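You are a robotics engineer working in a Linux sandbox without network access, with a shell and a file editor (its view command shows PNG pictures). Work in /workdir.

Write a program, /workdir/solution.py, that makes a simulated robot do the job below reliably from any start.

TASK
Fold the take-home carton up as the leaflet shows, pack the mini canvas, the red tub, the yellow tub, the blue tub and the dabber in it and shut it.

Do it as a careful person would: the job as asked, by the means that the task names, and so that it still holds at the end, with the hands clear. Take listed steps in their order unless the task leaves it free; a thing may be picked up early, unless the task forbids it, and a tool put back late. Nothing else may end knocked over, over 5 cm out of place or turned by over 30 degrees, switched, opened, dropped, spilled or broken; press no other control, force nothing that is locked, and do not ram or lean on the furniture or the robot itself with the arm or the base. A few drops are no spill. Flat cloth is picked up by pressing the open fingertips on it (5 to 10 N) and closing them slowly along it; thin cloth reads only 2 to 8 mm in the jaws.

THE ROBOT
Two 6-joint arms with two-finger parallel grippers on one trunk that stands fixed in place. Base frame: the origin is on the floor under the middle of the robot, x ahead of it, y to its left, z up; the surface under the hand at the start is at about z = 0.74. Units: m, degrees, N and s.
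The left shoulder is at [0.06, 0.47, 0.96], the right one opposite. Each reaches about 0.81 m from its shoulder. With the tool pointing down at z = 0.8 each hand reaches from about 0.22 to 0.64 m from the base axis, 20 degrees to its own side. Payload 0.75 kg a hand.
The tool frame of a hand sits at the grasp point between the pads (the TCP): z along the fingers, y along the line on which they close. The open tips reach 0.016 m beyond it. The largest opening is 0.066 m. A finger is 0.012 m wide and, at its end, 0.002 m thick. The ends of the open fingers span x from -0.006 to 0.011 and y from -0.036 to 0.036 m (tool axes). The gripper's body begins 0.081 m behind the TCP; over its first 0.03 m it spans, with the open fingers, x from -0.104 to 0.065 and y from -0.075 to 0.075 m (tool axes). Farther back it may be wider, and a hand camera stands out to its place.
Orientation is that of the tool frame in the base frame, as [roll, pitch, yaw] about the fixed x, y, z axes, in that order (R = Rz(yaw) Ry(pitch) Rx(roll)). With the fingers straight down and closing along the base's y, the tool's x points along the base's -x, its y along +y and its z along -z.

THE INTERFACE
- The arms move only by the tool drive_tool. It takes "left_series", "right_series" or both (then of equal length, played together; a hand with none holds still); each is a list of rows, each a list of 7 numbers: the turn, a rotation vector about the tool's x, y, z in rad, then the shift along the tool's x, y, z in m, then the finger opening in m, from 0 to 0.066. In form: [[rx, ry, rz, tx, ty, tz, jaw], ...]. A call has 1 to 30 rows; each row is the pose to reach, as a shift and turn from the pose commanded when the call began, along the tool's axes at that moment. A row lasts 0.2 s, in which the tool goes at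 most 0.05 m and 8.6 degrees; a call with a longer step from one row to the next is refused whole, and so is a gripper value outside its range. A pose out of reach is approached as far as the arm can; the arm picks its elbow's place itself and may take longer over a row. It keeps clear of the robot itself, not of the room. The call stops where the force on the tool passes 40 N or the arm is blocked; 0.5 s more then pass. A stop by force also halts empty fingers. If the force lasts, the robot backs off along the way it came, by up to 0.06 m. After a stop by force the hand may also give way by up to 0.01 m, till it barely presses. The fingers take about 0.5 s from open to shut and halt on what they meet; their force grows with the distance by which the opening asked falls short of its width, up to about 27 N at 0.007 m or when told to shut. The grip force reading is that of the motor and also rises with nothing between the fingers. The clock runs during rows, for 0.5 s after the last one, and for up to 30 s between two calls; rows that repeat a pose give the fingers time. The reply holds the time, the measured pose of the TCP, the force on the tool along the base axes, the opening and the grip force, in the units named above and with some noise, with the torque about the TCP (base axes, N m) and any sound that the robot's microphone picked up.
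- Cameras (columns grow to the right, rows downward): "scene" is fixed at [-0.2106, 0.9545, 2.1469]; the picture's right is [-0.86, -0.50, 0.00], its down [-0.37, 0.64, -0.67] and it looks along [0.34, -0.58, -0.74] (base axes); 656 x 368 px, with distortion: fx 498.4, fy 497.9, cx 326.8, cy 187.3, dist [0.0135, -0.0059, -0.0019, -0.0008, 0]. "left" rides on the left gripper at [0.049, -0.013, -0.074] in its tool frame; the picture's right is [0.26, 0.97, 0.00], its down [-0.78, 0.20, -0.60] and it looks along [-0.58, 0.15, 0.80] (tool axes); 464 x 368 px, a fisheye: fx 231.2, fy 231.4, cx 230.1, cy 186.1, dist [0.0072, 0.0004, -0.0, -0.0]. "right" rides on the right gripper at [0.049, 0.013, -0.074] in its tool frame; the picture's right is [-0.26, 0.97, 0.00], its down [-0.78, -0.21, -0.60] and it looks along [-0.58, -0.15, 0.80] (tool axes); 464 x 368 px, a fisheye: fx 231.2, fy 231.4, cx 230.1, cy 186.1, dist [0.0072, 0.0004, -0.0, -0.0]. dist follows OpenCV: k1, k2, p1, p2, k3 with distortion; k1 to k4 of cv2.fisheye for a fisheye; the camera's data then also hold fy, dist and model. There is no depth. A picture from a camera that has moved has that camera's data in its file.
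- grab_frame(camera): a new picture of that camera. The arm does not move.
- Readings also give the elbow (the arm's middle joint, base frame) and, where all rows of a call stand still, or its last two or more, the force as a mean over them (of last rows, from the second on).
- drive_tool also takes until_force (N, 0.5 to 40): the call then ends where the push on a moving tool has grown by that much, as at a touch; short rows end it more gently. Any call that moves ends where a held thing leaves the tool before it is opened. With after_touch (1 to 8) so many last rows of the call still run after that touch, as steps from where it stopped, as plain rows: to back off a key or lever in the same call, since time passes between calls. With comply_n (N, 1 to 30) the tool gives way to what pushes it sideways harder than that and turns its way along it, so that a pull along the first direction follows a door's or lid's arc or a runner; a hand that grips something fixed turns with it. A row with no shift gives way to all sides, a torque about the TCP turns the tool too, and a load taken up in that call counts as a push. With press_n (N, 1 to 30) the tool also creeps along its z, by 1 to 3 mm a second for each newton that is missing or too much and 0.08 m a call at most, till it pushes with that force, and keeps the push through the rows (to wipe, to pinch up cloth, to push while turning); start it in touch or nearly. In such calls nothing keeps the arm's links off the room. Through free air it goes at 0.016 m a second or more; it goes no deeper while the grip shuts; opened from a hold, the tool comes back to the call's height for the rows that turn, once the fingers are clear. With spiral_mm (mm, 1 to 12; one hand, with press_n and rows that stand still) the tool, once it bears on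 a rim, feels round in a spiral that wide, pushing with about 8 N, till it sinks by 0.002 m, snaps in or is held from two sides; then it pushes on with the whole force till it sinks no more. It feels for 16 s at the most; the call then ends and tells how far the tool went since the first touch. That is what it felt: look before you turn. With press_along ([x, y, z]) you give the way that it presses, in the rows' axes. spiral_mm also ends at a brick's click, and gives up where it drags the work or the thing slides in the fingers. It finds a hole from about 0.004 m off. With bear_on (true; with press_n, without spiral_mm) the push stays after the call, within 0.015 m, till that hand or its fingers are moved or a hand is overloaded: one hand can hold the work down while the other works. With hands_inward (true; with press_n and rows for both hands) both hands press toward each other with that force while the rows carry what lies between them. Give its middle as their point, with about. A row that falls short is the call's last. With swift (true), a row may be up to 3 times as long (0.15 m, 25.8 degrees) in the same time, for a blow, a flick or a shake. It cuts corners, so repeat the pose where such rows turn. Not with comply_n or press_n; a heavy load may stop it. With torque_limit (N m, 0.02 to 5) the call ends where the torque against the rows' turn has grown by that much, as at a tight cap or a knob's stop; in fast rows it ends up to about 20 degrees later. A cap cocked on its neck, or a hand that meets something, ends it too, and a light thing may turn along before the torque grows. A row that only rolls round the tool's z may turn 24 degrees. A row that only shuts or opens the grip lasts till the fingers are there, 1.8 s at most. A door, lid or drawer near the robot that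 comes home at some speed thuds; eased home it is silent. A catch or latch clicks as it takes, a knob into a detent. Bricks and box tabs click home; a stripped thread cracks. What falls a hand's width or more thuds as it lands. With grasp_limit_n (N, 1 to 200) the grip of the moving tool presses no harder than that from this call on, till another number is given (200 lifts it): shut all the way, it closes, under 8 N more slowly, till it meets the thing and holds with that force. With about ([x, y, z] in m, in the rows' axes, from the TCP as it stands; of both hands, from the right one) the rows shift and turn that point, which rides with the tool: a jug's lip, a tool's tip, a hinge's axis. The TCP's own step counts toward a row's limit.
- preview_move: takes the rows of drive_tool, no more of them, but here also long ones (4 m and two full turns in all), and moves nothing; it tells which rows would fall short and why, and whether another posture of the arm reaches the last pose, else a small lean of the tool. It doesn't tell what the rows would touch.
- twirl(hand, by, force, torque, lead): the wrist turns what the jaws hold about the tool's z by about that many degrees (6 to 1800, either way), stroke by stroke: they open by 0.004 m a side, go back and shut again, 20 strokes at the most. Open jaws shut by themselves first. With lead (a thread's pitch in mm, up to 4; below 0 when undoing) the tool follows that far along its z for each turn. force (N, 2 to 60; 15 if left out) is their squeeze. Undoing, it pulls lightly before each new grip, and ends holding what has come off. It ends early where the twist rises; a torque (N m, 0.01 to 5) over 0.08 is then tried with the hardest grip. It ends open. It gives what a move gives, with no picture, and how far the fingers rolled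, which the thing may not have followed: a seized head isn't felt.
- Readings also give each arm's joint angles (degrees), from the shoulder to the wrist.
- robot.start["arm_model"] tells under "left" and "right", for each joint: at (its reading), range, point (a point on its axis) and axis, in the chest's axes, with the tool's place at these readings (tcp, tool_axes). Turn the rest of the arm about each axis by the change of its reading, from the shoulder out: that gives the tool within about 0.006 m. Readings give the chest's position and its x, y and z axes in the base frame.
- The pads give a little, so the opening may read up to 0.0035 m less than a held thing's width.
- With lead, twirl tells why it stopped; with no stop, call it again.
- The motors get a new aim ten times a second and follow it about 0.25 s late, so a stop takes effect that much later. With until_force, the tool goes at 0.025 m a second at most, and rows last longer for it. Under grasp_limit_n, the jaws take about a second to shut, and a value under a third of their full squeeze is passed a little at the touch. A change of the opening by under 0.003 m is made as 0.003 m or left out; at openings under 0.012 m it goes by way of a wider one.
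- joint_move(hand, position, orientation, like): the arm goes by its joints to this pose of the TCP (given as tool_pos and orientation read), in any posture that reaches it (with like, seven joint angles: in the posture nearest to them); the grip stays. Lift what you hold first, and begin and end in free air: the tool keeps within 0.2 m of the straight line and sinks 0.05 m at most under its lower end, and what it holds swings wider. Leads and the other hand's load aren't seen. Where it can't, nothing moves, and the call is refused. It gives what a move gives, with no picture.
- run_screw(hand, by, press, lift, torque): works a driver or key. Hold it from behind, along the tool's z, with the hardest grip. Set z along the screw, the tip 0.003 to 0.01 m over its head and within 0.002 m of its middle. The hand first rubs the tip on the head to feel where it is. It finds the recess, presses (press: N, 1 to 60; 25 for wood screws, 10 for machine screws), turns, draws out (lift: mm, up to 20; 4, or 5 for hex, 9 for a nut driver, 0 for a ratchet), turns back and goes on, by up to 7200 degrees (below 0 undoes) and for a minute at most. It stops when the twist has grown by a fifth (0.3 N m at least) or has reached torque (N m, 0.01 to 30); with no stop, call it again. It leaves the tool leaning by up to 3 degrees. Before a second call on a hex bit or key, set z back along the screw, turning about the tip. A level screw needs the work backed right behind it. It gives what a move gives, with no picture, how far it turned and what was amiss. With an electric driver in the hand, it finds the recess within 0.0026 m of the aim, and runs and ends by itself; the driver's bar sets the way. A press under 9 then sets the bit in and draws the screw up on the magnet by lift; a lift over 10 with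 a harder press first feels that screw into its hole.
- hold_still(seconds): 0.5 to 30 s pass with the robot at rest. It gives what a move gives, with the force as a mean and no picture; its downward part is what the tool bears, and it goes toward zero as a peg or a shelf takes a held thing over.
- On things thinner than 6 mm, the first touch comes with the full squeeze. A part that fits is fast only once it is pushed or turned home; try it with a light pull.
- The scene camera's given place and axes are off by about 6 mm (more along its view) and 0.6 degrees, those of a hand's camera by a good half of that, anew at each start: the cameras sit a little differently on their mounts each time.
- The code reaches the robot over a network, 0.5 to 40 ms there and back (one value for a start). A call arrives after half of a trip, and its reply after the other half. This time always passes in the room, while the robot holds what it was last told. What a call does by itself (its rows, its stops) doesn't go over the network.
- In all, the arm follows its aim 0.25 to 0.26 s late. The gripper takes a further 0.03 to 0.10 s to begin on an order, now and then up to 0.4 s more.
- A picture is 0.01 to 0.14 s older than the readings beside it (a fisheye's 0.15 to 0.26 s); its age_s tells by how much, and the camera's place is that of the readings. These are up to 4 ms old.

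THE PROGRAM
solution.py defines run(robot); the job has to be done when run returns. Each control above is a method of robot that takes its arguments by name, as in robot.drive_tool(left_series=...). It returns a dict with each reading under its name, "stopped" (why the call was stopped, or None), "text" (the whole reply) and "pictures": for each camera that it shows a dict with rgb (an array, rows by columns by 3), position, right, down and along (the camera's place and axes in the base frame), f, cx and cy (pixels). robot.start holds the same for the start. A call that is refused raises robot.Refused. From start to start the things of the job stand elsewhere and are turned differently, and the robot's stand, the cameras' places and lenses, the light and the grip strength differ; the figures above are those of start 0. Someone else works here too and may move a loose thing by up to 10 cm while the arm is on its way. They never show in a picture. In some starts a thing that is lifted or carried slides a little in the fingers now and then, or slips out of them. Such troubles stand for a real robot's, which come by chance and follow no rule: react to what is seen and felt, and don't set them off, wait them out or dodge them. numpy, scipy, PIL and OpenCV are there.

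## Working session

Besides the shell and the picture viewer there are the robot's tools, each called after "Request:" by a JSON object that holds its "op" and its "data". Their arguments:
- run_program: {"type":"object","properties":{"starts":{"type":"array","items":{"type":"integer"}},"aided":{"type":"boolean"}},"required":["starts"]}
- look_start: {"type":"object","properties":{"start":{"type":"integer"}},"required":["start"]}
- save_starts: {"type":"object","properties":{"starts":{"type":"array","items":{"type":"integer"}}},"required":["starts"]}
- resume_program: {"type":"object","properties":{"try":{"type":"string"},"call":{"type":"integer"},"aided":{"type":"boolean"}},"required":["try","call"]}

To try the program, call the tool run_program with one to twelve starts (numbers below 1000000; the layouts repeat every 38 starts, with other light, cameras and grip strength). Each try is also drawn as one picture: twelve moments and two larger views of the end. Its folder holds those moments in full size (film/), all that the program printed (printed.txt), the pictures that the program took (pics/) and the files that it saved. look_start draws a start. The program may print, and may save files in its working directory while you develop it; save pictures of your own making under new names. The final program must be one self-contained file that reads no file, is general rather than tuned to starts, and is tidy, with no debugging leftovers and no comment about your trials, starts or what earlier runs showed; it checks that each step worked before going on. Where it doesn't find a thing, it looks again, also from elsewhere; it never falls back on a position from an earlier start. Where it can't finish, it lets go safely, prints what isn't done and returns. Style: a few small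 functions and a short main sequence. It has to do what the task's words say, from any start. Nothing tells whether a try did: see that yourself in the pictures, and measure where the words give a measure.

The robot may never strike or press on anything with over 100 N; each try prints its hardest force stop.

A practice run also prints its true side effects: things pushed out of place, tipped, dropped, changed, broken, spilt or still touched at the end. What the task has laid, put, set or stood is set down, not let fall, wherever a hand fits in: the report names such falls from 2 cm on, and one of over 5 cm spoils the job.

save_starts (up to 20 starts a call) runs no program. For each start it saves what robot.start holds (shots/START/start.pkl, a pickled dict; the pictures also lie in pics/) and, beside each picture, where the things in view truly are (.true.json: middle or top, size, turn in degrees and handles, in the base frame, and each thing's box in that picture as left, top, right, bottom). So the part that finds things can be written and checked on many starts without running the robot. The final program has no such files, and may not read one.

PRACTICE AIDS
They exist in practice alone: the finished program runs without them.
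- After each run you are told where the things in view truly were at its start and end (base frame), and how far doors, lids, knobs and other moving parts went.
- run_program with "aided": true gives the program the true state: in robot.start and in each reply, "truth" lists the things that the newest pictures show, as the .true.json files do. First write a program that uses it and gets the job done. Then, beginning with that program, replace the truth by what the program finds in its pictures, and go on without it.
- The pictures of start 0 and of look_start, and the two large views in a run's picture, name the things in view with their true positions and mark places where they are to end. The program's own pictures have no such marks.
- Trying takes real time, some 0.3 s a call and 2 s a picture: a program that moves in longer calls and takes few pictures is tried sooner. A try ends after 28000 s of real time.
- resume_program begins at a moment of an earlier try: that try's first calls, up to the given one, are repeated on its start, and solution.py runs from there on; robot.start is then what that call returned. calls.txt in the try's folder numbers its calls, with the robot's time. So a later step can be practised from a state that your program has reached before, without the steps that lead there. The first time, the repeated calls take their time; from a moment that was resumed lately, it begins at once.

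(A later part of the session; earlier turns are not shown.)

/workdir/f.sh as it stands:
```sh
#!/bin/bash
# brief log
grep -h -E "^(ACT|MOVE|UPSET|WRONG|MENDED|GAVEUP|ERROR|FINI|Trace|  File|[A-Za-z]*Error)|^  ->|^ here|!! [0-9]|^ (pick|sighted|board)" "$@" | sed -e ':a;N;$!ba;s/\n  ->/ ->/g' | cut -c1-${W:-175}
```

```bash
cd /workdir && cat src/07_rig.py src/08_plan.py
```

```text
# ---------------------------------------------------------------- Moving the soft arms
# A row is a true pose of the tool, a finger opening and the force with which the hand is to push there.

STIFFNESS = np.radians([58, 175, 150, 60, 37, 10])
FRICTION = np.array([0.2, 0.85, 0.5, 0.6, 0.35, 0.75])
SAG = np.array([0, -0.25, 0.1, 0, 0, 0])
STAND = np.array([0.177, 0.836])  # x and z of the front top edge of the robot's own stand
PARK = {hand: pose(downward(Y), [0.33, 0, 0.93] + 0.33 * OUTWARD[hand]) for hand in HANDS}


class Arm:
    """One arm's readings and commands."""

    def __init__(self, hand, reply):
        self.hand, self.jaw, self.load = hand, OPEN, None
        self.take(reply)
        self.restart()

    def take(self, reply):
        turn, place, joints, force, self.gap, self.grip = (
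            reply[f'{self.hand}_{key}'] for key in ('orientation', 'tool_pos', 'joint angles', 'wrist_force', 'finger_gap', 'grasp_force'))
        self.read = pose(Rotation.from_euler('xyz', turn, degrees=True).as_matrix(), place)
        self.q, self.force = np.delete(joints, 2) * SENSE[self.hand], np.array(force)

    def restart(self):
        self.command, self.goal, self.aimed, self.push = self.read, self.read, self.q, STILL
        self.slack, self.trim = np.zeros(6), np.zeros(6)

    def opening(self):
        return self.jaw if self.load else OPEN

    def catch_up(self, share=1., most=2):
        """Adds to the next commands what the arm has fallen short by."""
        J = jacobian(self.hand, self.q)[:, :6] * np.repeat([0.1, 1], 3)[:, None]
        miss = np.r_[0.1 * turn_between(self.read, self.goal), (self.goal - self.read)[:3, 3]]
        short = np.degrees(np.linalg.solve(J.T @ J + 1e-4 * np.eye(6), J.T @ miss))
        self.trim, self.aimed = self.trim + np.clip(share * short, -most, most), self.aimed - short

    def order(self, T, push):
        """The pose to command so that the arm comes to T, in spite of its friction, while it pushes with this force."""
        q = np.clip(self.aimed + (solve(self.hand, T) - self.aimed + 180) % 360 - 180, *JOINT_RANGE)
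        self.slack = np.clip(self.slack + (q - self.aimed) / 0.3, -1, 1)
        self.aimed, self.goal, self.push = q, T, push
        give = self.slack * FRICTION + SAG + self.trim + push @ jacobian(self.hand, q)[3:, :6] / STIFFNESS
        return chain(self.hand, np.clip(q + give, *JOINT_RANGE))[0]


def way_points(starts, goals):
    """Even steps from one set of poses to another, turning as the joints would."""
    ends = {hand: (starts[hand], T, solve(hand, starts[hand]), solve(hand, T)) for hand, T in goals.items()}
    size = max(max(abs(q1 - q0).max() / 18, norm((B - A)[:3, 3]) / 0.07, norm(turn_between(A, B)) / 0.3) for A, B, q0, q1 in ends.values())
    return [{hand: pose(chain(hand, q0 + (q1 - q0) * t)[0][:3, :3], (A + (B - A) * t)[:3, 3]) for hand, (A, B, q0, q1) in ends.items()}
            for t in np.linspace(0, 1, int(size + 1.95))[1:]]


def self_room(centres, radii, beside):
    """The least distance in mm from some spheres to the robot's stand and to the spheres of the other arm."""
    gaps = [(norm(centres[:, None] - others) - sizes).min(1) - 0.015 for others, sizes in beside]
    return 1000 * (np.min([norm(np.clip(centres[:, [0, 2]] - STAND, 0, None)), *gaps], 0) - radii).min()


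class Rig:
    """The robot, and what is known of the things in front of it."""

    def __init__(self, robot):
        self.robot, self.belief = robot, Belief()
        self.arm = {hand: Arm(hand, robot.start) for hand in HANDS}
        self.camera = {hand: Camera(robot.start['pictures'][hand], arm.read, arm.gap) for hand, arm in self.arm.items()}
        self.near_edge, self.far_edge, self.boards, self.things = 0., 0.615, [], {}
        self.clicks, self.locked, self.outcomes = 0, {}, []
        self.doing, self.tried, self.bars = None, collections.Counter(), {}

    def tool(self, hand): return self.belief.true_tool(hand, self.arm[hand].read, self.arm[hand].q)
    def wanted(self, hand): return self.belief.true_tool(hand, self.arm[hand].goal, self.arm[hand].aimed)
    def as_read(self, hand, T): return self.belief.true_tool(hand, T, solve(hand, T), -1)
    def angle(self, *names): return sum(self.belief.angles()[name] for name in names)
    def wait(self, seconds): self.take(self.robot.hold_still(seconds=seconds))

    def take(self, reply):
        """Notes a reply; an arm's errors drift as it moves and as its load changes."""
        self.clicks += sum(line.count('click') for line in reply['text'].split('\n') if 'heard' in line)
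        for hand, arm in self.arm.items():
            q, force = arm.q, arm.force
            arm.take(reply)
            moved = abs(arm.q - q)
            unrest = min(moved.max() / 3, 1) + norm(arm.force - force) / 15 * (moved.max() > 0.15)
            drift = np.radians(0.006 * moved + unrest * np.array([0.05, 0.05, 0.07, 0.2, 0.2, 0.2]))
            self.belief.loosen(Belief.ARM[hand], [*drift, *[min(moved.max(), 30) * 2e-5] * 3])

    def views(self, hands):
        time.sleep(0.25)
        return [View(self.robot.grab_frame(camera=hand)['pictures'][hand]['rgb'], self.camera[hand], self.arm[hand]) for hand in hands]

    def adopt(self, views, beliefs):
        """Takes over the one of these beliefs that fits the views best, if it fits at all."""
        best = max((belief.seeing(views) for belief in beliefs), key=lambda belief: belief.score)
        self.told(views, beliefs, best) #dev
        if best.share > 0.5:
            self.belief = best
        for view in views:
            view.eye = self.belief.eye(view)
        return self.belief is best

    def check(self, *hands, guesses=({},), shift=0.002):
        """Looks at the carton, which may have been pushed by about shift, and will only go on if it is recognised."""
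        views = self.views(hands)
        for doubt in (shift, 0.01 + shift):
            self.adopt(views, [self.belief.jostled(doubt).guessing(guess) for guess in guesses])
            if self.belief.views is views and self.belief.share > 0.65:
                break
        if self.belief.views is not views:
            raise Upset('the carton does not look as expected')

    def room(self, hand, T, panels=(), beside=()):
        """The least distance in mm from an arm to the table, the leaflet, these panels, the robot's stand and the other arm."""
        centres, radii = balls(hand, T)
        x, y, z = centres.T
        gaps = [z - TABLE_Z, np.maximum(self.far_edge + 0.36 * (z - TABLE_Z) - x, abs(y) - 0.22)]
        for frame, bounds in zip(panels, HULLS):
            p = apply(inv(frame), centres)
            gaps.append(np.hypot(np.clip(beyond(bounds, p), 0, None), p[:, 2]))
        return min(1000 * (np.min(gaps, 0) - radii).min(), self_room(centres, radii, beside))

    def off_boards(self, points):
        """The least distance in mm from these points to the boards and what lies on them."""
        gaps = [np.maximum(beyond(BOARD_HULL, apply(inv(board), points)), points[:, 2] - TABLE_Z - 0.026).min() for board in self.boards]
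        return 1000 * min(gaps, default=1)

    def send(self, rows, **options):
        """Plays rows of commanded pose and opening, split so that no step and no call is too long."""
        even, limit = {hand: [] for hand in rows}, 3 if options.get('swift') else 1
        for step in zip(*(zip([(self.arm[hand].command,)] + series, series) for hand, series in rows.items())):
            count = int(max(max(norm((b[0] - a[0])[:3, 3]) / 0.049, norm(turn_between(a[0], b[0])) / 0.148) for a, b in step) / limit) + 1
            for hand, (a, b) in zip(rows, step):
                even[hand] += [(between(a[0], b[0], (i + 1) / count), b[1]) for i in range(count)]
        while even[hand]:
            done = self.play({hand: series[:30] for hand, series in even.items()}, options)
            rest = {hand: series[done:] for hand, series in even.items()}
            if done < min(30, len(even[hand])):
                return self.send(rest, **options)
            even = rest

    def play(self, rows, options):
        """Makes one call and returns how many rows it took. Card that slips from the fingers ends a call, but is no upset."""
        call = {}
        for hand, series in rows.items():
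            arm = self.arm[hand]
            local = [(inv(arm.command) @ T, float(np.clip(jaw, 0, OPEN))) for T, jaw in series]
            call[hand + '_series'] = [[*Rotation.from_matrix(T[:3, :3]).as_rotvec().tolist(), *T[:3, 3].tolist(), jaw] for T, jaw in local]
        try:
            reply = self.robot.drive_tool(**call, **options)
        except self.robot.Refused as refusal:
            raise Upset(refusal) from None
        self.take(reply)
        slipped = re.search(r'row (\d+).*left the tool', reply['stopped'] or '')
        for hand, series in rows.items():
            arm = self.arm[hand]
            arm.command, arm.jaw = arm.read if slipped else series[-1][0], series[-1][1]
        if slipped and not any(arm.load for arm in self.arm.values()):
            return int(slipped[1]) - 1
        if reply['stopped'] or 'out of reach' in reply['text']:
            for hand in rows:
                self.arm[hand].restart()
            raise Upset(reply['stopped'] or 'a pose was out of reach')
        return len(series)

    def drive(self, plans, step=0.03, turn=7., jaws_first=False, **options):
        """Takes each hand through its rows, all together and in even steps. In a row without a pose the hand stays."""
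        rows, knots = {hand: [] for hand in plans}, []
        jaws_first = jaws_first and any(abs(plan[0][1] - self.arm[hand].jaw) > 0.008 for hand, plan in plans.items())
        for hand, plan in plans.items():
            arm = self.arm[hand]
            rows[hand] += [(arm.command, plan[0][1])] * bool(jaws_first)
            line = [(arm.goal, plan[0][1] if jaws_first else arm.jaw, arm.push)]
            line += [(arm.goal if T is None else self.as_read(hand, T), jaw, push) for T, jaw, push in plan]
            knots.append(zip(line, line[1:]))
        for ends in zip(*knots):
            count = int(max(max(norm((b[0] - a[0])[:3, 3]) / step, np.degrees(norm(turn_between(a[0], b[0]))) / turn) for a, b in ends)) + 1
            for (hand, (a, b)), t in itertools.product(zip(plans, ends), np.arange(1, count + 1) / count):
                rows[hand].append((self.arm[hand].order(between(a[0], b[0], t), a[2] + (b[2] - a[2]) * t), a[1] + (b[1] - a[1]) * t))
        self.send(rows, **options)

    def enter(self, rows, within=0.002):
        """Brings hands exactly to these rows, which lie in free air."""
        grip = {} if any(self.arm[hand].load for hand in rows) else dict(grasp_limit_n=200)
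        self.drive({hand: [row] for hand, row in rows.items()}, jaws_first=True, **grip)
        off = [hand for hand, row in rows.items() if norm(apply(row[0], TIP) - apply(self.tool(hand), TIP)) > within
               or norm(turn_between(self.tool(hand), row[0])) > 15 * within]
        for hand in off:
            self.arm[hand].catch_up()
        if off:
            self.drive({hand: [rows[hand]] for hand in off})

    def above(self, T, height):
        """A pose raised by at least height in mm, and so far that open fingers clear the card."""
        card = self.belief.points()
        lacking = [card[norm(card[:, :2] - tip[:2]) < 0.04, 2].max(initial=0) + 0.015 - tip[2] for tip in fingertips(T, OPEN)]
        return raised(T, max(height, 1000 * max(lacking)))

    def travel(self, goals):
        """Up, across and down through free air, as high and as wide of the other hand as it takes. A hand without a goal parks."""
        goals, starts = {**PARK, **goals}, {hand: self.wanted(hand) for hand in HANDS}
        card, panels = self.belief.points(), self.belief.frames()

        def aloft(hand, T, higher, wider):
            line = np.linspace(apply(starts[hand], TIP), apply(goals[hand], TIP), 12)
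            ceiling = card[norm(card[:, None, :2] - line[:, :2]).min(1) < 0.07, 2].max(initial=0.795) + 0.035 + higher
            return shifted(T, Z * max(0, ceiling - apply(T, TIP)[2]) + wider * OUTWARD[hand])

        routes = []
        for detour in ((0, 0), (0, 0.04), (0.04, 0), (0.04, 0.04), (0.04, 0.09), (0.09, 0.09)):
            up, over = ({hand: aloft(hand, T, *detour) for hand, T in poses.items()} for poses in (starts, goals))
            across = way_points(up, over)
            play = min((self.room(hand, at[hand], panels, [balls(other(hand), at[other(hand)])]) for at in across[:-1] for hand in HANDS), default=99)
            routes.append((play, way_points(starts, up) + across + way_points(over, goals) if len(across) > 1 else way_points(starts, goals)))
            if play > 8:
                break
        route = max(routes, key=lambda option: option[0])[1] or [goals]
        for arm in self.arm.values():
            arm.trim = np.zeros(6)
        self.drive({hand: [(at[hand], arm.opening(), STILL) for at in route] for hand, arm in self.arm.items()}, 0.1, 22, swift=True)

    def withdraw(self, hands=HANDS):
        """Lifts hands straight off the work and opens them."""
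        plans = {}
        for hand in hands:
            arm, T = self.arm[hand], self.wanted(hand)
            clear = self.above(T, 0)
            top = raised(clear, max(0, 1000 * (TABLE_Z + 0.1 - apply(clear, TIP)[2])))
            if (top - T)[2, 3] > 0.004 or arm.jaw < arm.opening():
                arm.trim = np.zeros(6)
                plans[hand] = [(between(T, clear, 0.15), arm.jaw, STILL), (clear, arm.jaw, STILL), (top, arm.opening(), STILL)]
        if plans:
            self.drive(plans, 0.045)

    def retreat(self):
        """Lets go of the card and lifts one hand after the other after an upset, and brings the commands back in step with the arms."""
        for _ in range(3):
            try:
                for hand in sorted(HANDS, key=lambda hand: -apply(self.tool(hand), TIP)[2]):
                    arm, T = self.arm[hand], self.tool(hand)
                    jaw = arm.jaw if arm.load or arm.gap < 0.0015 else max(arm.jaw, arm.gap + 0.016)
                    arm.trim = np.zeros(6)
                    self.drive({hand: [(raised(T, mm), jaw, STILL) for mm in (0, 0, 15, max(15, 1000 * (0.87 - T[2, 3])))]})
                for hand, arm in self.arm.items():
                    q = np.clip(solve(hand, arm.read), *JOINT_RANGE)
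                    T = chain(hand, q)[0]
                    turn, like = Rotation.from_matrix(T[:3, :3]).as_euler('xyz', degrees=True), np.insert(q * SENSE[hand], 2, 0)
                    self.take(self.robot.joint_move(hand=hand, position=T[:3, 3].tolist(), orientation=turn.tolist(), like=like.tolist()))
                    arm.restart()
                    arm.command = T
                return
            except (Upset, self.robot.Refused):
                continue


# ---------------------------------------------------------------- Choosing how the hands stand

LEANS = (-30, -18, -8, 8, 18, 30)
EARS = ('fearR', 'fearL', 'bearR', 'bearL')


class Stance:
    """A hand astride a crease. Places are in mm: x outward from the crease, y along it, z up from the parent panel.
    The hand leans along the crease and tilts across it; side says which finger is the outer one."""

    def __init__(self, rig, hand, name, along, lean, tilt, side):
        self.rig, self.hand, self.name, self.along, self.lean, self.tilt, self.side = rig, hand, name, along, lean, tilt, side
        self.key, self.frame, self.score = (rig.doing, hand, name, lean, side), None, -np.inf

    def locate(self, panels):
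        parent, point, axis, _ = PANELS[self.name]
        out = np.cross(Z, axis)
        self.frame = panels[NAMES.index(parent)] @ pose(np.column_stack([out, -axis, Z]), point + abs(axis) * self.along / 1000 + Z * CARD / 2)

    def look(self, **doubts):
        self.rig.check(self.hand, **doubts)
        self.locate(self.rig.belief.frames())

    def enter(self, row):
        self.rig.enter({self.hand: row})

    def axes(self, tilt=0.):
        return rot(Y, -self.tilt - tilt) @ rot(X, self.lean) @ downward(self.side * X)

    def row(self, finger, x, z, gap, tilt=0., push=STILL, y=0., jaw=None):
        """Puts the inner (-1) or outer (1) fingertip, or their middle (0), at a place; tilt leans the wrist inward."""
        R = self.axes(tilt)
        corner = TIP + [-0.0049 * np.clip(R[2, 0] * 12, -1, 1), finger * self.side * gap / 2000, 0]
        return self.frame @ pose(R, np.array([x, y, z]) / 1000 - R @ corner), max(0, gap if jaw is None else jaw) / 1000, self.frame[:3, :3] @ push

    def bulge(self, finger, toward, depth):
        """How far the finger's last stretch stands out from its tip in a direction."""
        R = self.axes()
        foot = 3.7 - 4.9 * np.clip(R[2, 0] * 12, -1, 1)
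        corners = [(x - foot, finger * self.side * y, -d) for d in (0, depth) for x in (-1.2 - .346 * d, 8.6 + .209 * d) for y in (.092 * d, 2.2 + .406 * d)]
        return (corners @ R.T @ toward).max()


def some(rows):
    return [rows[k] for k in sorted({round(k) for k in np.linspace(0, len(rows) - 1, 6)})]


def strained(hand, row):
    """The pose that has to be commanded for a row's push."""
    q = solve(hand, row[0])
    return chain(hand, q + row[2] @ jacobian(hand, q)[3:, :6] / STIFFNESS)[0]


def ease(hand, rows):
    """A score for how far these rows keep the arm from its limits; it is good above 4 and doubtful below 0."""
    play = comfort(hand, [row[0] for row in rows])
    return min(15, play, 4 * play - 9)


def finger_room(rig, T, gap, card):
    """The least distance in mm from the fingers to the boards, the robot's stand and some points of the card."""
    tips, shanks = fingertips(T, gap), fingertips(shifted(T, -0.07 * T[:3, 2]), gap + 0.04)
    stand = self_room(np.vstack([tips, shanks]), np.array([0.006, 0.006, 0.03, 0.03]), ())
    return min(rig.off_boards(tips) - 6, stand, 1000 * norm(card[:, None] - apply(T, [-0.025 * Z, -0.045 * Z])).min(initial=1) - 15)


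def choose(rig, hand, name, path, alongs, tilts=(0,), leans=LEANS, cost=0.12, beside=(), later=None, clear_of=()):
    """The stance in which a path leaves the arm the most play, beside the other hand's rows and with the fingers clear of some panels.
    Early places and tilts, small leans and untried stances are preferred."""
    panels, hurdles = rig.belief.frames(), rig.belief.guessing(later or {}).frames()
    card = rig.belief.points()[np.isin(EDGE_PANEL, [NAMES.index(panel) for panel in clear_of])]
    commanded = [balls(other(hand), strained(other(hand), row)) for row in beside]
    beside, best, bar = [balls(other(hand), row[0]) for row in beside], None, -np.inf
    for along, tilt, lean, side in itertools.product(alongs, tilts, sorted(leans, key=abs), (1, -1)):
        stance = Stance(rig, hand, name, along, lean, tilt, side)
        price, stale = cost * abs(lean) + min(2, 20 * cost) * tilts.index(tilt) + abs(along - alongs[0]) / 20, 2 * min(2, rig.tried[stance.key])
        if 15 - price - stale < bar:
            continue
        stance.locate(panels)
        rows = path(stance)
        price += abs(solve(hand, rows[0][0]) - rig.arm[hand].q).max() / 100
        stance.score = ease(hand, rows) - price
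        for row in some(rows):
            if stance.score - stale > bar:
                room = min(rig.room(hand, row[0], hurdles, beside), finger_room(rig, *row[:2], card), self_room(*balls(hand, strained(hand, row)), commanded) + 8)
                stance.score = min(stance.score, room / 2 - price)
        if stance.score - stale > bar:
            best, bar = stance, stance.score - stale
    return best


def approach(rig, places):
    """Brings the open hands over the first rows of their stances, by so many mm, and checks the carton from there."""
    rig.tried.update(stance.key for stance in places)
    print(' stances', *[f'{s.name} {s.hand[0]} along {s.along:.0f} lean {s.lean} tilt {s.tilt} side {s.side} score {s.score:.1f};' for s in places]) #dev
    rig.travel({stance.hand: rig.above(row[0], height) for stance, (row, height) in places.items()})
    rig.check(*(stance.hand for stance in places))
    for stance in places:
        stance.locate(rig.belief.frames())


def bear(rig, hand, reading):
    """Presses down where a hand stands till the arm's force reading is about that."""
    arm = rig.arm[hand]
    for _ in range(4):
        force = max(2, norm(arm.push))
        more = np.clip(0.6 * (reading - norm(arm.force)), -3, min(7, 22 - force))
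        if abs(more) < 1.5:
            break
        rig.drive({hand: [(None, arm.jaw, -(force + more) * Z)]})


def brace(row, force):
    """The holding hand's push against the working hand's row."""
    return -force * Z - 0.55 * row[2] * [1, 1, 0]


class Team:
    """One hand works at a crease while the shut fingertips of the other hold the carton down on the table.
    hold gives a crease, places along it and a distance inside it for that hand."""

    def __init__(self, rig, hand, name, path, alongs, hold, hold_tilts=(0, 15, -15, 30, -30, 42, -42), later=None, **ranges):
        self.rig, self.hand, self.arm, self.force = rig, hand, rig.arm[hand], 0.
        self.inside = hold[2] if callable(hold[2]) else lambda stance: hold[2]

        def worker(beside): return choose(rig, hand, name, path, alongs, beside=beside, later=later, **ranges)

        def holder(rows, beside):
            push = brace(max(rows, key=lambda row: norm(row[2][:2])), 10)
            def spot(stance): return [(*stance.row(1, -self.inside(stance), 0, 0)[:2], push)]
            stance = choose(rig, other(hand), hold[0], spot, hold[1], hold_tilts, (-42, -30, -15, 0, 15, 30, 42), 0.03, beside, later, EARS)
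            return stance, spot(stance)

        def worse(pair): return min(stance.score for stance in pair)

        alone, pairs = path(worker(())), []
        for beside in (some(alone), ()):
            if not pairs or worse(pairs[0]) < 4:
                first = worker(holder(alone, beside)[1])
                second, spot = holder(path(first), some(path(first)))
                pairs.append((first if first.score > 5 else worker(spot), second))
        self.worker, self.holder = max(pairs, key=worse)
        self.score = min(self.worker.score, self.holder.score, 500 * (apply(self.held()[0], TIP)[0] - rig.near_edge - 0.006))

    def held(self, height=0., force=0.):
        return self.holder.row(1, -self.inside(self.holder), height, 0, push=-force * Z)

    def begin(self, row, height=40, reading=25):
        """Brings the working hand over its first row, presses the carton down and looks where that has left it."""
        rig, hand = self.rig, self.holder.hand
        approach(rig, {self.worker: (row, height), self.holder: (self.held(), 65)})
        rig.drive({hand: [self.held(35), self.held(8), self.held(0, 4)]}, jaws_first=True, grasp_limit_n=200)
        if (rig.tool(hand) - self.held()[0])[2, 3] > 0.009:
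            raise Upset('the holding hand has landed on an edge')
        bear(rig, hand, reading)
        self.force = norm(rig.arm[hand].push)
        self.worker.look(shift=0.006)

    def work(self, rows, every=99, tag='', **options):
        """Drives the working hand under load, so many rows at a time, and braces the carton against it."""
        for k in range(0, len(rows), every):
            if k and norm(self.arm.force) < 22:
                self.arm.catch_up(0.7, 3)
            part = rows[k:k + every]
            braced = [(None, 0, brace(row, self.force)) for row in part]
            self.rig.drive({self.hand: part, self.holder.hand: braced}, **options)
            if tag: self.rig.state(tag, self.hand, self.holder.hand) #dev
        self.arm.trim = np.zeros(6)
```

```bash
cd /workdir && cat dev/lab2.py && cat src/10_pack.py
```

```text
# ================================================================ development harness
import builtins, pickle, traceback
np.set_printoptions(suppress=True, linewidth=200)
SIM = globals().get('SIM'); OPT = globals().get('OPT', {})
if not SIM:
    _LOG = open('log.txt', 'w')
    def print(*a): builtins.print(*a, file=_LOG); _LOG.flush()
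NICE = {'left side':'sideL','right side':'sideR','left front ear':'fearL','right front ear':'fearR','left back ear':'bearL','right back ear':'bearR','front wall':'front','wall top':'top','inner wall':'inner','back wall':'back','lid':'lid','lid flap':'flap','left lid wing':'wingL','right lid wing':'wingR'}
VIEW = dict(az=-100, el=15, width=.45)
def _bel(b): return {k: v for k, v in b.__dict__.items() if k not in ('debug', 'views')}
def _revive(cls, d): o = cls.__new__(cls); o.__dict__.update(d); return o
class Counted:
    def __init__(s, robot, n=0): s._r = robot; s.n = n; s.start = robot.start; s.Refused = robot.Refused; s.rig = None; s.states = {}; s.clock = 0
    def __getattr__(s, name):
        def call(**kw):
            s.n += 1; r = getattr(s._r, name)(**kw); s.clock = r.get('clock', s.clock)
            if s.rig: s.rig.note(r)
            if name == 'grab_frame' and s.rig: s.rig.seen.update(s.rig.fresh)
            return r
        return call
class Lab(Rig):
    def __init__(s, robot):
        s.truth = {}; s.fresh = set(); s.seen = set(); s.said = {}; s.moan = None; s.step = 0; s.last_fit = ''; super().__init__(robot); s.note(robot.start); robot.rig = s
    def note(s, r):
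        if r.get('truth'): s.fresh = set()
        for t in r.get('truth') or []:
            n = t['name'].replace('take-home ', '').replace('carton ', ''); n = NICE.get(n, n); s.truth[n] = t; s.fresh.add(n)
    def take(s, r):
        super().take(r)
        extra = [l for l in r['text'].split('\n') if l and not l.startswith(('left_', 'right_', 'clock', 'chest', 'stops so far', 'left joints', 'right joints'))]
        if extra or r['stopped']:
            m = ' '.join(extra or [r['stopped']]).replace(', approached as far as the arm can', '').replace('(the readings are from after the stop)', '').replace('the commanded pose is now the measured one', '')[:170]; key = ''.join(c for c in m if c.isalpha())
            if key != s.moan: print('   !!', s.robot.n, m)
            s.moan = key
        if SIM and SIM.hits: print('   !! hits', s.robot.n, SIM.hits); SIM.hits = {}
    def views(s, hands):
        s.seen = set(); return super().views(hands)
    def keep(s, views, beliefs, tag):
        if SIM: return OPT.get('looks') and SIM.frames.extend(cv2.resize(v.rgb, OPT['view']['size']) for v in views)
        pics = [dict(cam=v.hand, jpg=cv2.imencode('.png', v.rgb)[1], read=v.read, q=v.q, gap=s.arm[v.hand].gap, camera=v.camera.__dict__) for v in views]
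        pickle.dump(dict(n=s.robot.n, tag=tag, doing=s.doing, pics=pics, beliefs=[_bel(b) for b in beliefs], truth={n: s.truth[n] for n in s.seen}), open('log.pkl', 'ab'))
    def really(s, name, view):
        s.keep([view], [s.belief], name); t = s.truth.get(name) if name in s.seen else None
        return f"true {t['centre']} {t['yaw']}" if t else ''
    def errors(s, b):
        out = {n: b.angles()[n] - s.truth[n]['now'] for n in HINGES if n in s.seen}
        if 'carton' in s.seen:
            t = s.truth['carton']; C = b.carton(); out.update(mm=1000 * norm(C[:2, 3] - t['centre'][:2]), yaw=yaw_of(C) - t['yaw'])
        return out
    def told(s, views, beliefs, best):
        s.keep(views, beliefs, 'look'); e = s.errors(best)
        print(f" see {s.robot.n} {''.join(v.hand[0] for v in views)} {best.share:.2f} {best.fits}", ' '.join(f'{n}{v:+.0f}' for n, v in e.items() if abs(v) > (3.5 if n != 'mm' else 7)))
        if best.share > .5:
            wrong = {n: s.truth[n]['now'] for n in HINGES if abs(e.get(n, 0)) > 20}
            if wrong or e.get('mm', 0) > 25: print('WRONG', s.robot.n, {n: round(v) for n, v in e.items() if abs(v) > 20})
            if wrong and OPT.get('mend'): best.__dict__.update({k: v for k, v in best.guessing(wrong, 3).__dict__.items() if k in 'xP'})
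    def report(s):
        a = s.belief.angles(); C = s.belief.carton(); was = s.__dict__.setdefault('reported', {}); out = []
        for n in HINGES:
            t = s.truth.get(n, {}).get('now', np.nan) if n in s.seen else np.nan
            if abs(a[n] - was.get(n, 0)) > 4 or abs(a[n] - t) > 6: out.append(f'{n}={a[n]:.0f}({t:.0f})'); was[n] = a[n]
        print(f'  -> {s.robot.n} t={s.robot.clock:.0f}', C[:2, 3].round(3), round(yaw_of(C)), *out)
    def state(s, tag, *hands, view=None, both=0):
        if not OPT.get('log', 1): return
        C = s.belief.carton(); out = f' #{s.robot.n} {tag}'
        for h in hands:
            a = s.arm[h]
            if h != hands[0] and not both: out += f' | hold {norm(a.force):.0f}'; continue
            out += f" | {h[0]} {(apply(inv(C) @ s.tool(h), TIP) * 1000).round(0)} e{(C[:3, :3].T @ (a.read - a.goal)[:3, 3] * 1000).round(0)} F{(C[:3, :3].T @ a.force).round(0)} gap {a.gap * 1000:.1f}/{a.grip:.0f}"
        new = {n: s.truth[n]['now'] for n in HINGES if n in s.fresh and abs(s.truth[n]['now'] - s.said.get(n, 0)) > 1.6}; s.said.update(new)
        t = s.truth.get('carton'); out += ' | ' + ' '.join(f'{n}={v:.0f}' for n, v in new.items()) + (f" | {t['centre']} {t['yaw']} {t['tilt']}" if t else '')
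        print(out.replace('. ', ' ').replace('.]', ']').replace('  ', ' ').replace('[ ', '['))
        if SIM and OPT.get('touch'): print('      ', SIM.touch())
        if SIM and OPT.get('view'): SIM.view(**{**VIEW, **OPT['view']}, tag=tag)
def mark(g, step):
    late = not isinstance(step, str) and g.robot.clock > OPT.get('until', 1e9)
    if not isinstance(step, str): g.step = [any(x is step for x in st) for st in STAGES].index(True); step = step.name
    if OPT.get('upto') == step or late: raise KeyboardInterrupt
    print(f'== mark {g.robot.n} {step}')
    d = {k: v for k, v in g.__dict__.items() if k not in ('robot', 'arm', 'belief', 'camera', 'bars')}
    d['done'] = [(x.what, x.name) for x, v in g.bars.items() if v == x.keep]
    d.update(arm={h: dict(a.__dict__, load=a.load and tuple(a.load)) for h, a in g.arm.items()}, camera={h: c.__dict__ for h, c in g.camera.items()}, belief=_bel(g.belief))
    if SIM: return pickle.dump((SIM.state(), pickle.dumps(d)), open(f"/workdir/scratch/marks/{OPT.get('id', 'a')}{g.robot.n}.pkl", 'wb'))
    g.robot.states[g.robot.n] = pickle.dumps(d); pickle.dump(g.robot.states, open('states.pkl', 'wb'))
def _rig(r):
    st = globals().get('RESUME')
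    if not st: return Lab(r)
    d = pickle.loads(st[1]); g = _revive(Lab, d); g.arm = {h: _revive(Arm, dict(a, load=a['load'] and Load(*a['load']))) for h, a in d['arm'].items()}
    g.camera = {h: _revive(Camera, c) for h, c in d['camera'].items()}; g.belief = _revive(Belief, dict(d['belief'], views=None)); g.robot = r; r.rig = g; r.n = st[0]
    g.bars = {x: x.keep for st in STAGES for x in st if (x.what, x.name) in d.get('done', [])}
    return g
def run(robot):
    g = _rig(Counted(robot))
    try:
        if 'main' in globals(): main(g)
        else:
            if not globals().get('RESUME'):
                if SIM and OPT.get('first'):
                    g.step = [any(x.name == OPT['first'] for x in st) for st in STAGES].index(True); setup(g)
                    g.bars = {x: -99 for x in itertools.takewhile(lambda x: x.name != OPT['first'], STAGES[g.step])}
                else: survey(g)
            for k, stage in list(enumerate(STAGES))[g.step:]:
                if k: g.locked = TRAY
                if k == 3 and OPT.get('nopack'): continue
                work_through(g, [x for x in stage if g.bars.get(x) != -99]); print('DONE', k, round(g.robot.clock))
            print('FINISHED')
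    except KeyboardInterrupt: mark(g, 'end'); return g
    except (GaveUp, Upset) as why: print('GAVEUP', why)
    except Exception: print('ERROR', traceback.format_exc())
    mark(g, 'end'); stand_back(g)
    if not SIM: g.robot.grab_frame(camera='scene')
    return g
def setup(g):
    t = g.truth['carton']; g.belief = g.belief.placed(on_table(*t['centre'][:2], t['yaw']), .003, 1).guessing({n: g.truth[n]['now'] for n in HINGES}, 2); g.near_edge = SIM.P['edge']
    g.boards = [on_table(x, y, yaw + 90) for x, y, yaw in SIM.P['boards'] or []]
    views = views_from(g, STATIONS[1])
    for hand, camera in g.camera.items(): camera.tint = table_tint([view for view in views if view.hand == hand])
    g.adopt(views, [g.belief])
# ---------------------------------------------------------------- Packing

# Each thing's place in the carton (x, y, turn), and its width between the jaws, which close along its y.
PLACES = {'mini canvas': (-30, -38, 0, 50), 'red tub': (-10, 13, 90, 36), 'yellow tub': (-42, 53, 90, 36),
          'blue tub': (22, 53, 90, 36), 'dabber': (48, -25, 90, 17)}
STATIONS = [(0.32, 0.40, 0.98), (0.28, 0.2, 1.02), (0.42, 0.32, 0.97), (0.36, 0.12, 1.04)]
CONVINCING = 0.28
Load = collections.namedtuple('Load', 'name lean taken_at')


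def views_from(rig, station):
    x, y, z = station
    rig.travel({hand: pose(downward(Y), [x, 0, z] + y * OUTWARD[hand]) for hand in HANDS})
    return rig.views(HANDS)


def in_carton(rig, T):
    return abs(apply(inv(rig.belief.carton()), T[:3, 3])[:2]).max() < 0.078


def sighted(rig, name, view, near, reach, size):
    """How well a thing shows near a place, and its pose on whatever it lies on."""
    view.eye = rig.belief.eye(view)
    score, T = find([view], SHAPES[name], near, reach, [0] if 'tub' in name else range(0, 360, 6), size)
    on_board = rig.off_boards(np.array([[*T[:2, 3], 0]])) < 5
    T[2, 3] = TABLE_Z + (CARD if in_carton(rig, T) else 0.006 * on_board)
    print(f' sighted {name} {score:.2f}', T[:3, 3].round(4), round(yaw_of(T)), rig.really(name, view)) #dev
    return score, T


def search(rig, name):
    """Looks for all missing things, from one station after another and more and more widely, till this one is found."""
    yield GOOD
    for station in STATIONS * 2:
        views = views_from(rig, station)
        rig.adopt(views, [rig.belief])
        areas = [(view, [0.48, 0, 0.746] + side * OUTWARD[view.hand]) for view in views for side in (0.41, 0.1)[:1 + (station[1] < 0.35)]]
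        for thing in [thing for thing in PLACES if thing not in rig.things]:
            score, T = max((sighted(rig, thing, view, near, 0.26, 0.0025) for view, near in areas), key=lambda found: found[0])
            if score > CONVINCING:
                rig.things[thing] = T
        if name in rig.things:
            return
    raise GaveUp(f'the {name} is nowhere to be seen')


def follow(rig, name, hand, reach, size):
    """Looks for a thing where it was last seen, and forgets that place if it has gone."""
    score, T = sighted(rig, name, rig.views([hand])[0], rig.things.pop(name)[:3, 3], reach, size)
    if score > CONVINCING:
        rig.things[name] = T
    return name in rig.things


def grasp_at(rig, hand, T, lean, turns=(0, 180), clear_of=()):
    """The best of the tool's poses round a thing that lies at T, after its score."""
    R, panels, options = rot(Y, lean) @ downward(Y), rig.belief.frames(), []
    for turn in turns:
        G = T @ pose(rot(Z, turn), STILL) @ pose(R, 0.0115 * Z - R @ [0.003, 0, 0.007])
        apart = min((1000 * norm((fingertips(G, OPEN) - thing[:3, 3])[:, :2]).min() - 28 for thing in clear_of), default=99)
        score = min(ease(hand, [(G,), (raised(G, 65),)]), rig.room(hand, G, panels) / 2, apart / 2)
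        options.append((score - abs(solve(hand, G)[5] - rig.arm[hand].q[5]) / 60, G))
    return max(options, key=lambda option: option[0])


def taking(rig, hand, name, lean):
    others = [T for thing, T in rig.things.items() if thing != name]
    return grasp_at(rig, hand, rig.things[name], lean, range(0, 360, 20 if 'tub' in name else 180), others)


def putting(rig, hand, name, lean):
    x, y, turn, _ = PLACES[name]
    return grasp_at(rig, hand, rig.belief.carton() @ pose(rot(Z, turn), [x / 1000, y / 1000, CARD]), lean)


def check_grip(arm):
    if not 0.011 < arm.gap < PLACES[arm.load.name][3] / 1000 + 0.005:
        arm.load = None
        raise Upset('nothing is in the jaws')


def pick(rig, name):
    """Homes in on a thing by the hand's camera and lifts it, leaning as the hand will have to in the carton."""
    options = [(putting(rig, hand, name, lean)[0] - abs(lean) / 10, hand, lean) for hand in HANDS for lean in (0, -15, 15, -27, 27)]
    score, hand, lean = max((min(score, taking(rig, hand, name, lean)[0] + 4), hand, lean) for score, hand, lean in options)
    yield score
    arm, jaw = rig.arm[hand], min(OPEN, PLACES[name][3] / 1000 + 0.024)
    print(f' pick {name} {hand} lean {lean} take {taking(rig, hand, name, lean)[0]:.1f} put {putting(rig, hand, name, lean)[0]:.1f}') #dev
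    for height, reach, size, leeway in ((120, 0.13, 0.002, 0.04), (45, 0.04, 0.001, 0.02)):
        was = rig.things[name]
        rig.travel({hand: rig.above(taking(rig, hand, name, lean)[1], height)})
        if not follow(rig, name, hand, reach, size) or norm((rig.things[name] - was)[:3, 3]) > leeway:
            return
    G = raised(taking(rig, hand, name, lean)[1], -1.5 * min(3, rig.tried['missed']))
    rig.enter({hand: (raised(G, 24), jaw, STILL)})
    rig.drive({hand: [(G, jaw, STILL)]}, 0.012)
    rig.tried['missed'] += 1
    del rig.things[name]
    arm.load = Load(name, lean, G)
    rig.drive({hand: [(G, 0, STILL)] * 2}, grasp_limit_n=14)
    rig.state('grip', hand) #dev
    check_grip(arm)
    rig.drive({hand: [(raised(G, mm), 0, STILL) for mm in (8, 50)]})
    check_grip(arm)


def set_down(rig, hand, G):
    """Lowers what a hand holds till it stands, lets go of it and lifts the hand."""
    arm = rig.arm[hand]
    rig.enter({hand: (raised(G, 26), 0, STILL)})
    rig.drive({hand: [(raised(G, 4), 0, STILL), (raised(G, -1), 0, -1.5 * Z)]}, 0.012)
    rig.state('down', hand) #dev
    check_grip(arm)
    jaw, arm.load = arm.gap + 0.012, None
    rig.drive({hand: [(raised(G, -1), jaw, -1.5 * Z)] * 2})
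    rig.drive({hand: [(raised(G, 10), jaw, STILL), (raised(G, 55), jaw, STILL), (raised(G, 75), OPEN, STILL)]})


def place(rig, hand):
    arm = rig.arm[hand]
    name, lean, _ = arm.load
    yield GOOD
    rig.travel({hand: rig.above(putting(rig, hand, name, lean)[1], 65)})
    check_grip(arm)
    rig.check(other(hand), hand)
    G = putting(rig, hand, name, lean)[1]
    set_down(rig, hand, G)
    rig.things[name] = on_table(*apply(G, TIP)[:2], 0)
    follow(rig, name, hand, 0.04, 0.0015)


def pack(rig, name):
    """The next action toward having a thing in the carton."""
    for hand, arm in rig.arm.items():
        if arm.load:
            return place(rig, hand)
    return pick(rig, name) if name in rig.things else search(rig, name)
```

```bash
cd /workdir && (nohup python3 sim/go.py - "**layout(8),off=1,mu_f=.7,mu_c=.45,opts=dict(log=0,nopack=1)" > scratch/full1.txt 2>&1 &) ; cat src/03_model.py; cat src/01_geo.py
```

```text
# ---------------------------------------------------------------- The carton's build
# Its frame lies under the middle of the base, with y toward the lid. L and R are its left and right as seen from the front
# wall; fear and bear are the front and back ears.

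CARD = 0.0028
SPAN = dict(side=48.5, front=48.2, top=6.8, inner=44.6, back=48., lid=183.2, wing=40.6, flap=38.7)
SLOTS = [np.array([(k * 33, -92.1), (k * 69.5, -92.1), (k * 69.5, -87.3), (k * 33, -87.3)][::-k]) / 1000 for k in (-1, 1)]


def cut_blank():
    """For each panel its parent, a point on its crease, the crease's axis and its outline on the flat blank."""
    middle = dict(base=(None, 0, 1, [(91.5, -96.5), (91.5, 96.5)]),
                  front=('base', -96.5, -1, [(93.6, -144.7), (93.6, -96.5)]),
                  top=('front', -144.7, -1, [(89.7, -151.5), (90, -144.7)]),
                  inner=('top', -151.5, -1, [(32.5, -196.1), (35, -199), (66, -199), (68.5, -196.1), (86.6, -196.1), (89.7, -151.5)]),
                  back=('base', 96.5, 1, [(92, 96.5), (92, 144.5)]),
                  lid=('back', 144.5, 1, [(86.7, 144.5), (86.7, 327.7)]),
                  flap=('lid', 327.7, 1, [(81.5, 327.7), (69.5, 366.4)]))
    right = dict(side=('base', (91.5, 0), (0, -1), [(91.5, -93.3), (140, -93.3), (140, 93.3), (91.5, 93.3)]),
                 fear=('side', (0, -93.3), (-1, 0), [(95.3, -152), (128, -152), (138.1, -133), (138.1, -93.3), (95.3, -93.3)]),
                 bear=('side', (0, 93.3), (1, 0), [(95.3, 93.3), (138.1, 93.3), (138.1, 128), (128, 147.1), (95.3, 147.1)]),
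                 wing=('lid', (86.7, 0), (0, -1), [(86.7, 149.2), (97, 152.4), (107, 160.6), (117, 173.6), (127.3, 193), (127.3, 304.5), (86.7, 320.2)]))
    panels = {name: (parent, (0, y), (sense, 0), half + [(-u, v) for u, v in half[::-1]]) for name, (parent, y, sense, half) in middle.items()}
    for (end, k), (name, (parent, point, axis, outline)) in itertools.product((('L', -1), ('R', 1)), right.items()):
        panels[name + end] = parent + end * (parent in right), (k * point[0], point[1]), (axis[0], k * axis[1]), [(k * u, v) for u, v in outline][::k]
    return {name: (parent, np.array([*point, 500 * CARD]) / 1000, np.array([*axis, 0.]), np.array(outline) / 1000)
            for name, (parent, point, axis, outline) in panels.items()}


PANELS = cut_blank()
NAMES = list(PANELS)
HINGES = NAMES[1:]


def lineage(name):
    return [] if name == 'base' else lineage(PANELS[name][0]) + [name]


def fold(angles):
    """Each panel's pose in the carton's frame at these crease angles."""
    frames = {'base': np.eye(4)}
    for name in HINGES:
        parent, point, axis, _ = PANELS[name]
        R = rot(axis, angles.get(name, 0.))
        frames[name] = frames[parent] @ pose(R, point - R @ point)
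    return frames


def hull(outline):
    """Outward normals and distances of the lines that bound an outline."""
    planes = ConvexHull(outline).equations
    return planes[:, :2], -planes[:, 2]


def beyond(bounds, points):
    """How far points lie outside a hull, seen from above; below 0 inside it."""
    return (points[..., :2] @ bounds[0].T - bounds[1]).max(-1)


MOVED_BY = np.array([[hinge in lineage(name) for hinge in HINGES] for name in NAMES])
HULLS = [hull(PANELS[name][3]) for name in NAMES]


def border_points():
    """Points along the panels' borders: panel, place, outward normal, and the panel that is creased on there (or -1)."""
    found = []
    for i, name in enumerate(NAMES):
        for outline in [PANELS[name][3]] + SLOTS * (name == 'base'):
            for a, b in zip(outline, np.roll(outline, -1, 0)):
                out, count = unit([(b - a)[1], -(b - a)[0]]), round(norm(b - a) / 0.005)
                for p in a + np.outer(np.arange(count) + 0.5, b - a) / max(count, 1):
                    joined = [j for j, bounds in enumerate(HULLS) if j != i and beyond(bounds, p + 0.0005 * out) < 0]
                    if not joined or joined[0] > i:
                        found += [(i, (*p, z), (*out, 0), joined[0] if joined else -1) for z in (0, CARD)]
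    return [np.array(column) for column in zip(*found)]


EDGE_PANEL, EDGE_POINT, EDGE_OUT, EDGE_CREASE = border_points()


def panel_hits(frames, eye, points):
    """For each panel, where the line of sight to each point meets it (1 is at the point), or inf."""
    hits = np.full((len(NAMES), len(points)), np.inf)
    for i, bounds in enumerate(HULLS):
        start = apply(inv(frames[i]), eye)
        ray = apply(inv(frames[i]), points) - start
        for z in (0.0003, CARD - 0.0003):
            t = (z - start[2]) / np.where(abs(ray[:, 2]) < 1e-9, 1e-9, ray[:, 2])
            hits[i] = np.minimum(hits[i], np.where((beyond(bounds, start + ray * t[:, None]) < -0.0003) & (t > 0), t, np.inf))
    return hits


"""Folds the take-home carton, packs the art things in it and shuts it.

The hand cameras keep track of the carton's place, its crease angles and the arms' own errors. Each fold is made by one
hand while the other holds the carton down, and is looked at afterwards and repeated if need be. Folded card springs
back, so every flap is taken well past the angle at which it is to stay.

Poses are 4 x 4 matrices in metres; angles are in degrees; places on the carton are in millimetres.
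"""
import collections
import itertools
import re
import time

import cv2
import numpy as np
from scipy.spatial import ConvexHull
from scipy.spatial.transform import Rotation

HANDS = ('left', 'right')
X, Y, Z = np.eye(3)
OUTWARD = {'left': Y, 'right': -Y}
STILL = np.zeros(3)
TABLE_Z = 0.74


class Upset(Exception):
    """A move did not go as planned."""


class GaveUp(Exception):
    """The job can't be finished."""


# ---------------------------------------------------------------- Geometry

def sind(angle): return np.sin(np.radians(angle))
def cosd(angle): return np.cos(np.radians(angle))
def way(angle): return np.exp(1j * np.radians(angle))
def norm(v): return np.linalg.norm(v, axis=-1)
def unit(v): return np.asarray(v, float) / (np.linalg.norm(v) + 1e-12)
def rot(axis, angle): return cv2.Rodrigues(unit(axis) * np.radians(angle))[0]
def inv(T): return pose(T[:3, :3].T, -T[:3, :3].T @ T[:3, 3])
def apply(T, points): return np.asarray(points) @ T[:3, :3].T + T[:3, 3]
def yaw_of(T): return np.degrees(np.arctan2(T[1, 0], T[0, 0]))
def on_table(x, y, yaw): return pose(rot(Z, yaw), [x, y, TABLE_Z])
def shifted(T, shift): return pose(T[:3, :3], T[:3, 3] + shift)
def raised(T, mm): return shifted(T, Z * mm / 1000)
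def turn_between(A, B): return Rotation.from_matrix(B[:3, :3] @ A[:3, :3].T).as_rotvec()
def turned(T, turn, shift): return pose(cv2.Rodrigues(turn)[0] @ T[:3, :3], T[:3, 3] + shift)
def between(A, B, t): return turned(A, turn_between(A, B) * t, (B - A)[:3, 3] * t)
def steps(start, end, size): return np.linspace(start, end, int(abs(end - start) / size) + 2)
def other(hand): return HANDS[hand == 'left']


def pose(R, place):
    T = np.eye(4)
    T[:3, :3], T[:3, 3] = R, place
    return T


def downward(closing):
    """The tool's axes with the fingers straight down, closing along a level direction."""
    return np.column_stack([np.cross(Z, closing), closing, -Z])
```

```bash
cd /workdir && sleep 200; W=170 ./f.sh scratch/full1.txt; tail -5 scratch/full1.txt
```

```text
(no output)
```

```bash
cd /workdir && sleep 60; W=170 ./f.sh scratch/full1.txt; tail -5 scratch/full1.txt; ps aux | grep go.py | head -3
```

```text
 board 0.55 [0.412 0.41 ] 162 edge 0.266
 board 0.54 [ 0.548 -0.358] 0 edge 0.266
ACT sideR start_flap 5.0 -> 27 t=21 [ 0.376 -0.054] -5 sideR=17(16)
ACT sideR scoop 4.4 -> 47 t=41 [ 0.375 -0.056] -6 sideR=47(47)
ACT sideR lay 7.1 -> 66 t=62 [ 0.377 -0.057] -6 sideR=74(74)
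ACT sideR lay 7.4 -> 85 t=81 [ 0.377 -0.057] -6
 here -0.2; (0,0,0) 4.8
MOVE carry [ 0.39 -0.11] 5 -> 95 t=91 [ 0.393 -0.105] 2
ACT sideL start_flap 4.4 -> 116 t=110 [ 0.395 -0.108] 3 sideL=21(21)
ACT sideL scoop 4.7 -> 136 t=127 [ 0.396 -0.11 ] 3 sideL=49(49)
ACT sideL lay 7.7 -> 154 t=146 [ 0.396 -0.111] 3 sideL=76(75)
ACT fearR fold_ear 7.8 -> 172 t=164 [ 0.397 -0.112] 2 fearR=89(89)
ACT fearL fold_ear 5.1 -> 190 t=181 [ 0.4   -0.111] 3 fearL=91(91)
 here -0.3; (0,0,0) 7.2
MOVE carry [ 0.385 -0.07 ] 6 -> 199 t=190 [ 0.384 -0.071] 5
ACT bearR fold_ear 6.9 -> 217 t=208 [ 0.385 -0.071] 5 bearR=96(95)
 here -4.1; (0,0,0) -4.3 (-1,0,0) -13.1 (0,-1,0) -4.3 (0,0,-1) 2.3 (-1,0,-1) -3.7 (0,-1,-1) 2.3 (0,1,-1) 2.3 (0,1,0) -4.3 (-1,1,-1) -3.7 (1,1,-1) 6.4
MOVE carry [ 0.405 -0.05 ] -4 -> 227 t=218 [ 0.404 -0.053] -2
 here 0.5; (0,0,0) -4.0 (-1,0,0) -12.9 (0,-1,0) -4.0 (-1,-1,0) -12.9 (0,-1,-1) 0.4 (0,0,-1) 0.4 (-1,0,-1) -3.6 (0,1,-1) 0.4 (0,1,0) -4.0 (-1,1,-1) -3.6
ACT bearL fold_ear 0.5
UPSET 231 the holding hand has landed on an edge -> 238 t=229 [ 0.403 -0.055] -2
ACT bearL fold_ear 4.6 -> 256 t=247 [ 0.403 -0.055] -2 bearL=96(96)
ACT front start_flap 12.9 -> 276 t=265 [ 0.403 -0.055] -3
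ACT front start_flap 13.4 -> 297 t=283 [ 0.403 -0.054] -3 front=12(12)
ACT front scoop 13.6 -> 318 t=302 [ 0.403 -0.054] -2 front=46(46)
ACT front crease_lip 5.3 -> 330 t=320 [ 0.405 -0.053] -3 top=52(52)
ACT front roll_front 10.0
   !! 346 force
UPSET 346 force -> 353 t=341 [ 0.409 -0.046] -3 top=36(52) inner=16(0)
ACT front roll_front 10.3
UPSET 369 force -> 376 t=363 [ 0.412 -0.044] -3 top=38(52) inner=12(0)
ACT front roll_front 6.6
UPSET 392 force -> 399 t=384 [ 0.414 -0.04 ] -3 top=40(52) inner=13(1)
ACT front roll_front 7.1
UPSET 415 force -> 422 t=407 [ 0.415 -0.037] -3 top=37(52) inner=17(1)
ACT front roll_front 9.3
UPSET 437 force -> 444 t=428 [ 0.415 -0.036] -3 top=38(52) inner=19(4)
ACT front roll_front 10.3
UPSET 460 force -> 467 t=449 [ 0.416 -0.036] -3 top=39(52) inner=14(4)
ACT front roll_front 6.5
  -> 467 t=449 [ 0.416 -0.036] -3 top=39(52) inner=14(4)
== mark 467 front
ACT front roll_front 6.5
 stances front r along 0 lean -18 tilt 0 side -1 score 10.5; front l along 0 lean 15 tilt 15 side 1 score 6.5;
agent    16670  0.0  0.0   4320  2644 ?        S    02:09   0:00 grep go.py
```

```bash
cd /workdir && pkill -f sim/go.py; awk '/^== mark/{on=($3>=330 && $3<376)} on' scratch/full1.txt | cut -c1-220; ls scratch/marks | tail; cat sim/go.py; sed -n 1,200p sim/batch.py
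```

```text
== mark 330 front
ACT front roll_front 10.0
 stances front r along 0 lean 0 tilt 0 side -1 score 11.5; front l along 0 lean 0 tilt 30 side -1 score 10.0;
 see 333 rl 0.80 0.67x152 0.80x328 
 see 338 r 0.67 0.67x138 top+5 inner-5
   !! 346 force
UPSET 346 force
 see 353 lr 0.92 0.93x178 0.92x328 top-17 inner+16
  -> 353 t=341 [ 0.409 -0.046] -3 top=36(52) inner=16(0)
== mark 353 front
ACT front roll_front 10.3
 stances front r along 0 lean -8 tilt 0 side -1 score 10.8; front l along 0 lean 0 tilt 30 side -1 score 10.3;
 see 356 rl 0.83 0.73x178 0.83x355 top-15 inner+13
 see 360 r 0.72 0.72x166 top-14 inner+12
UPSET 369 force
 see 376 lr 0.93 0.93x176 0.93x319 top-14 inner+12
  -> 376 t=363 [ 0.412 -0.044] -3 top=38(52) inner=12(0)
i_16.pkl
i_20.pkl
i_3.pkl
i_30.pkl
j_15.pkl
j_16.pkl
j_23.pkl
j_28.pkl
j_29.pkl
j_3.pkl
"""python3 sim/go.py file.py ['kw=..'] : runs main() of dev/file in the local model"""
import sys,glob,time as _t; sys.path.insert(0,'/workdir/sim')
from sim import *
from states import *
PARTS=('geo1','cam0','model0','kin0','track0','rig2')
def load(files,**kw):
    ns={}; fold=kw.pop('fold',None); opts=kw.pop('opts',{}); resume=kw.pop('resume',None)
    s=Sim(**kw)
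    if fold: s.setfold(fold); s.wait(.1)
    s.start=s.reply(None); s.start['pictures']={h:s.picture(h) for h in HANDS}; ns['SIM']=s; ns['OPT']=opts
    for fn in [*sorted(glob.glob('/workdir/src/[01]*.py')),*('/workdir/dev/'+f.replace('.py','')+'.py' for f in ['lab2',*files] if f!='-')]:
        exec(compile(open(fn).read(),fn,'exec'),ns)
    if resume:
        st,d=pickle.load(open(f'/workdir/scratch/marks/{resume}.pkl','rb')); s.restore(st); ns['RESUME']=(int(resume.lstrip('abcdefghijklmnopqrstuvwxyz_')),d)
    class T:
        sleep=staticmethod(s.wait)
    ns['time']=T
    return s,ns
if __name__=='__main__':
    kw=eval('dict(%s)'%(sys.argv[2] if len(sys.argv)>2 else '')); cols=kw.pop('cols',4); t=_t.time()
    s,ns=load(sys.argv[1].split(','),**kw); ns['run'](s)
    if s.frames: s.sheet(cols)
    print('wall',round(_t.time()-t,1),'peak',round(s.peak))
"""python3 sim/batch.py files 'base kw' 'var1' 'var2' ... ; prints lines matching GREP for each"""
import sys,io,os,re,contextlib,time; sys.path.insert(0,'/workdir/sim')
os.environ['OMP_NUM_THREADS']=os.environ['OPENBLAS_NUM_THREADS']='1'
from multiprocessing import Pool
from go import *
import cv2; cv2.setNumThreads(1)
def one(a):
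    k,var=a; kw={**eval('dict(%s)'%sys.argv[2]),**eval('dict(%s)'%var)}; kw.pop('cols',0); out=io.StringIO()
    opts=dict(kw.pop('opts',{}),**kw.pop('o',{}),id='abcdefghijklmnopqrstuvwxyz'[k]+'_')
    with contextlib.redirect_stdout(out):
        s,ns=load(sys.argv[1].split(','),opts=opts,**kw); ns['run'](s)
    open(f'/workdir/scratch/batch{k}.txt','w').write(out.getvalue())
    C=s.body('base'); pat=os.environ.get('GREP','^(UPSET|WRONG|MENDED|GAVEUP|ERROR|FINI)|Error|!!')
    lines=[l[:int(os.environ.get('W',150))] for l in out.getvalue().split('\n') if re.search(pat,l)]
    return f'--{k} {var}: t={s.d.time:.0f} at {C[:2,3].round(3)} {np.degrees(np.arctan2(C[1,0],C[0,0])):.0f} peak {s.peak:.0f} '+' '.join(f'{n}={a:.0f}' for n,a in s.ang().items() if abs(a)>1.5)+''.join('\n   '+l for l in lines)
if __name__=='__main__':
    with Pool(2) as p:
        for r in p.imap(one,list(enumerate(sys.argv[3:]))): print(r,flush=True)
```

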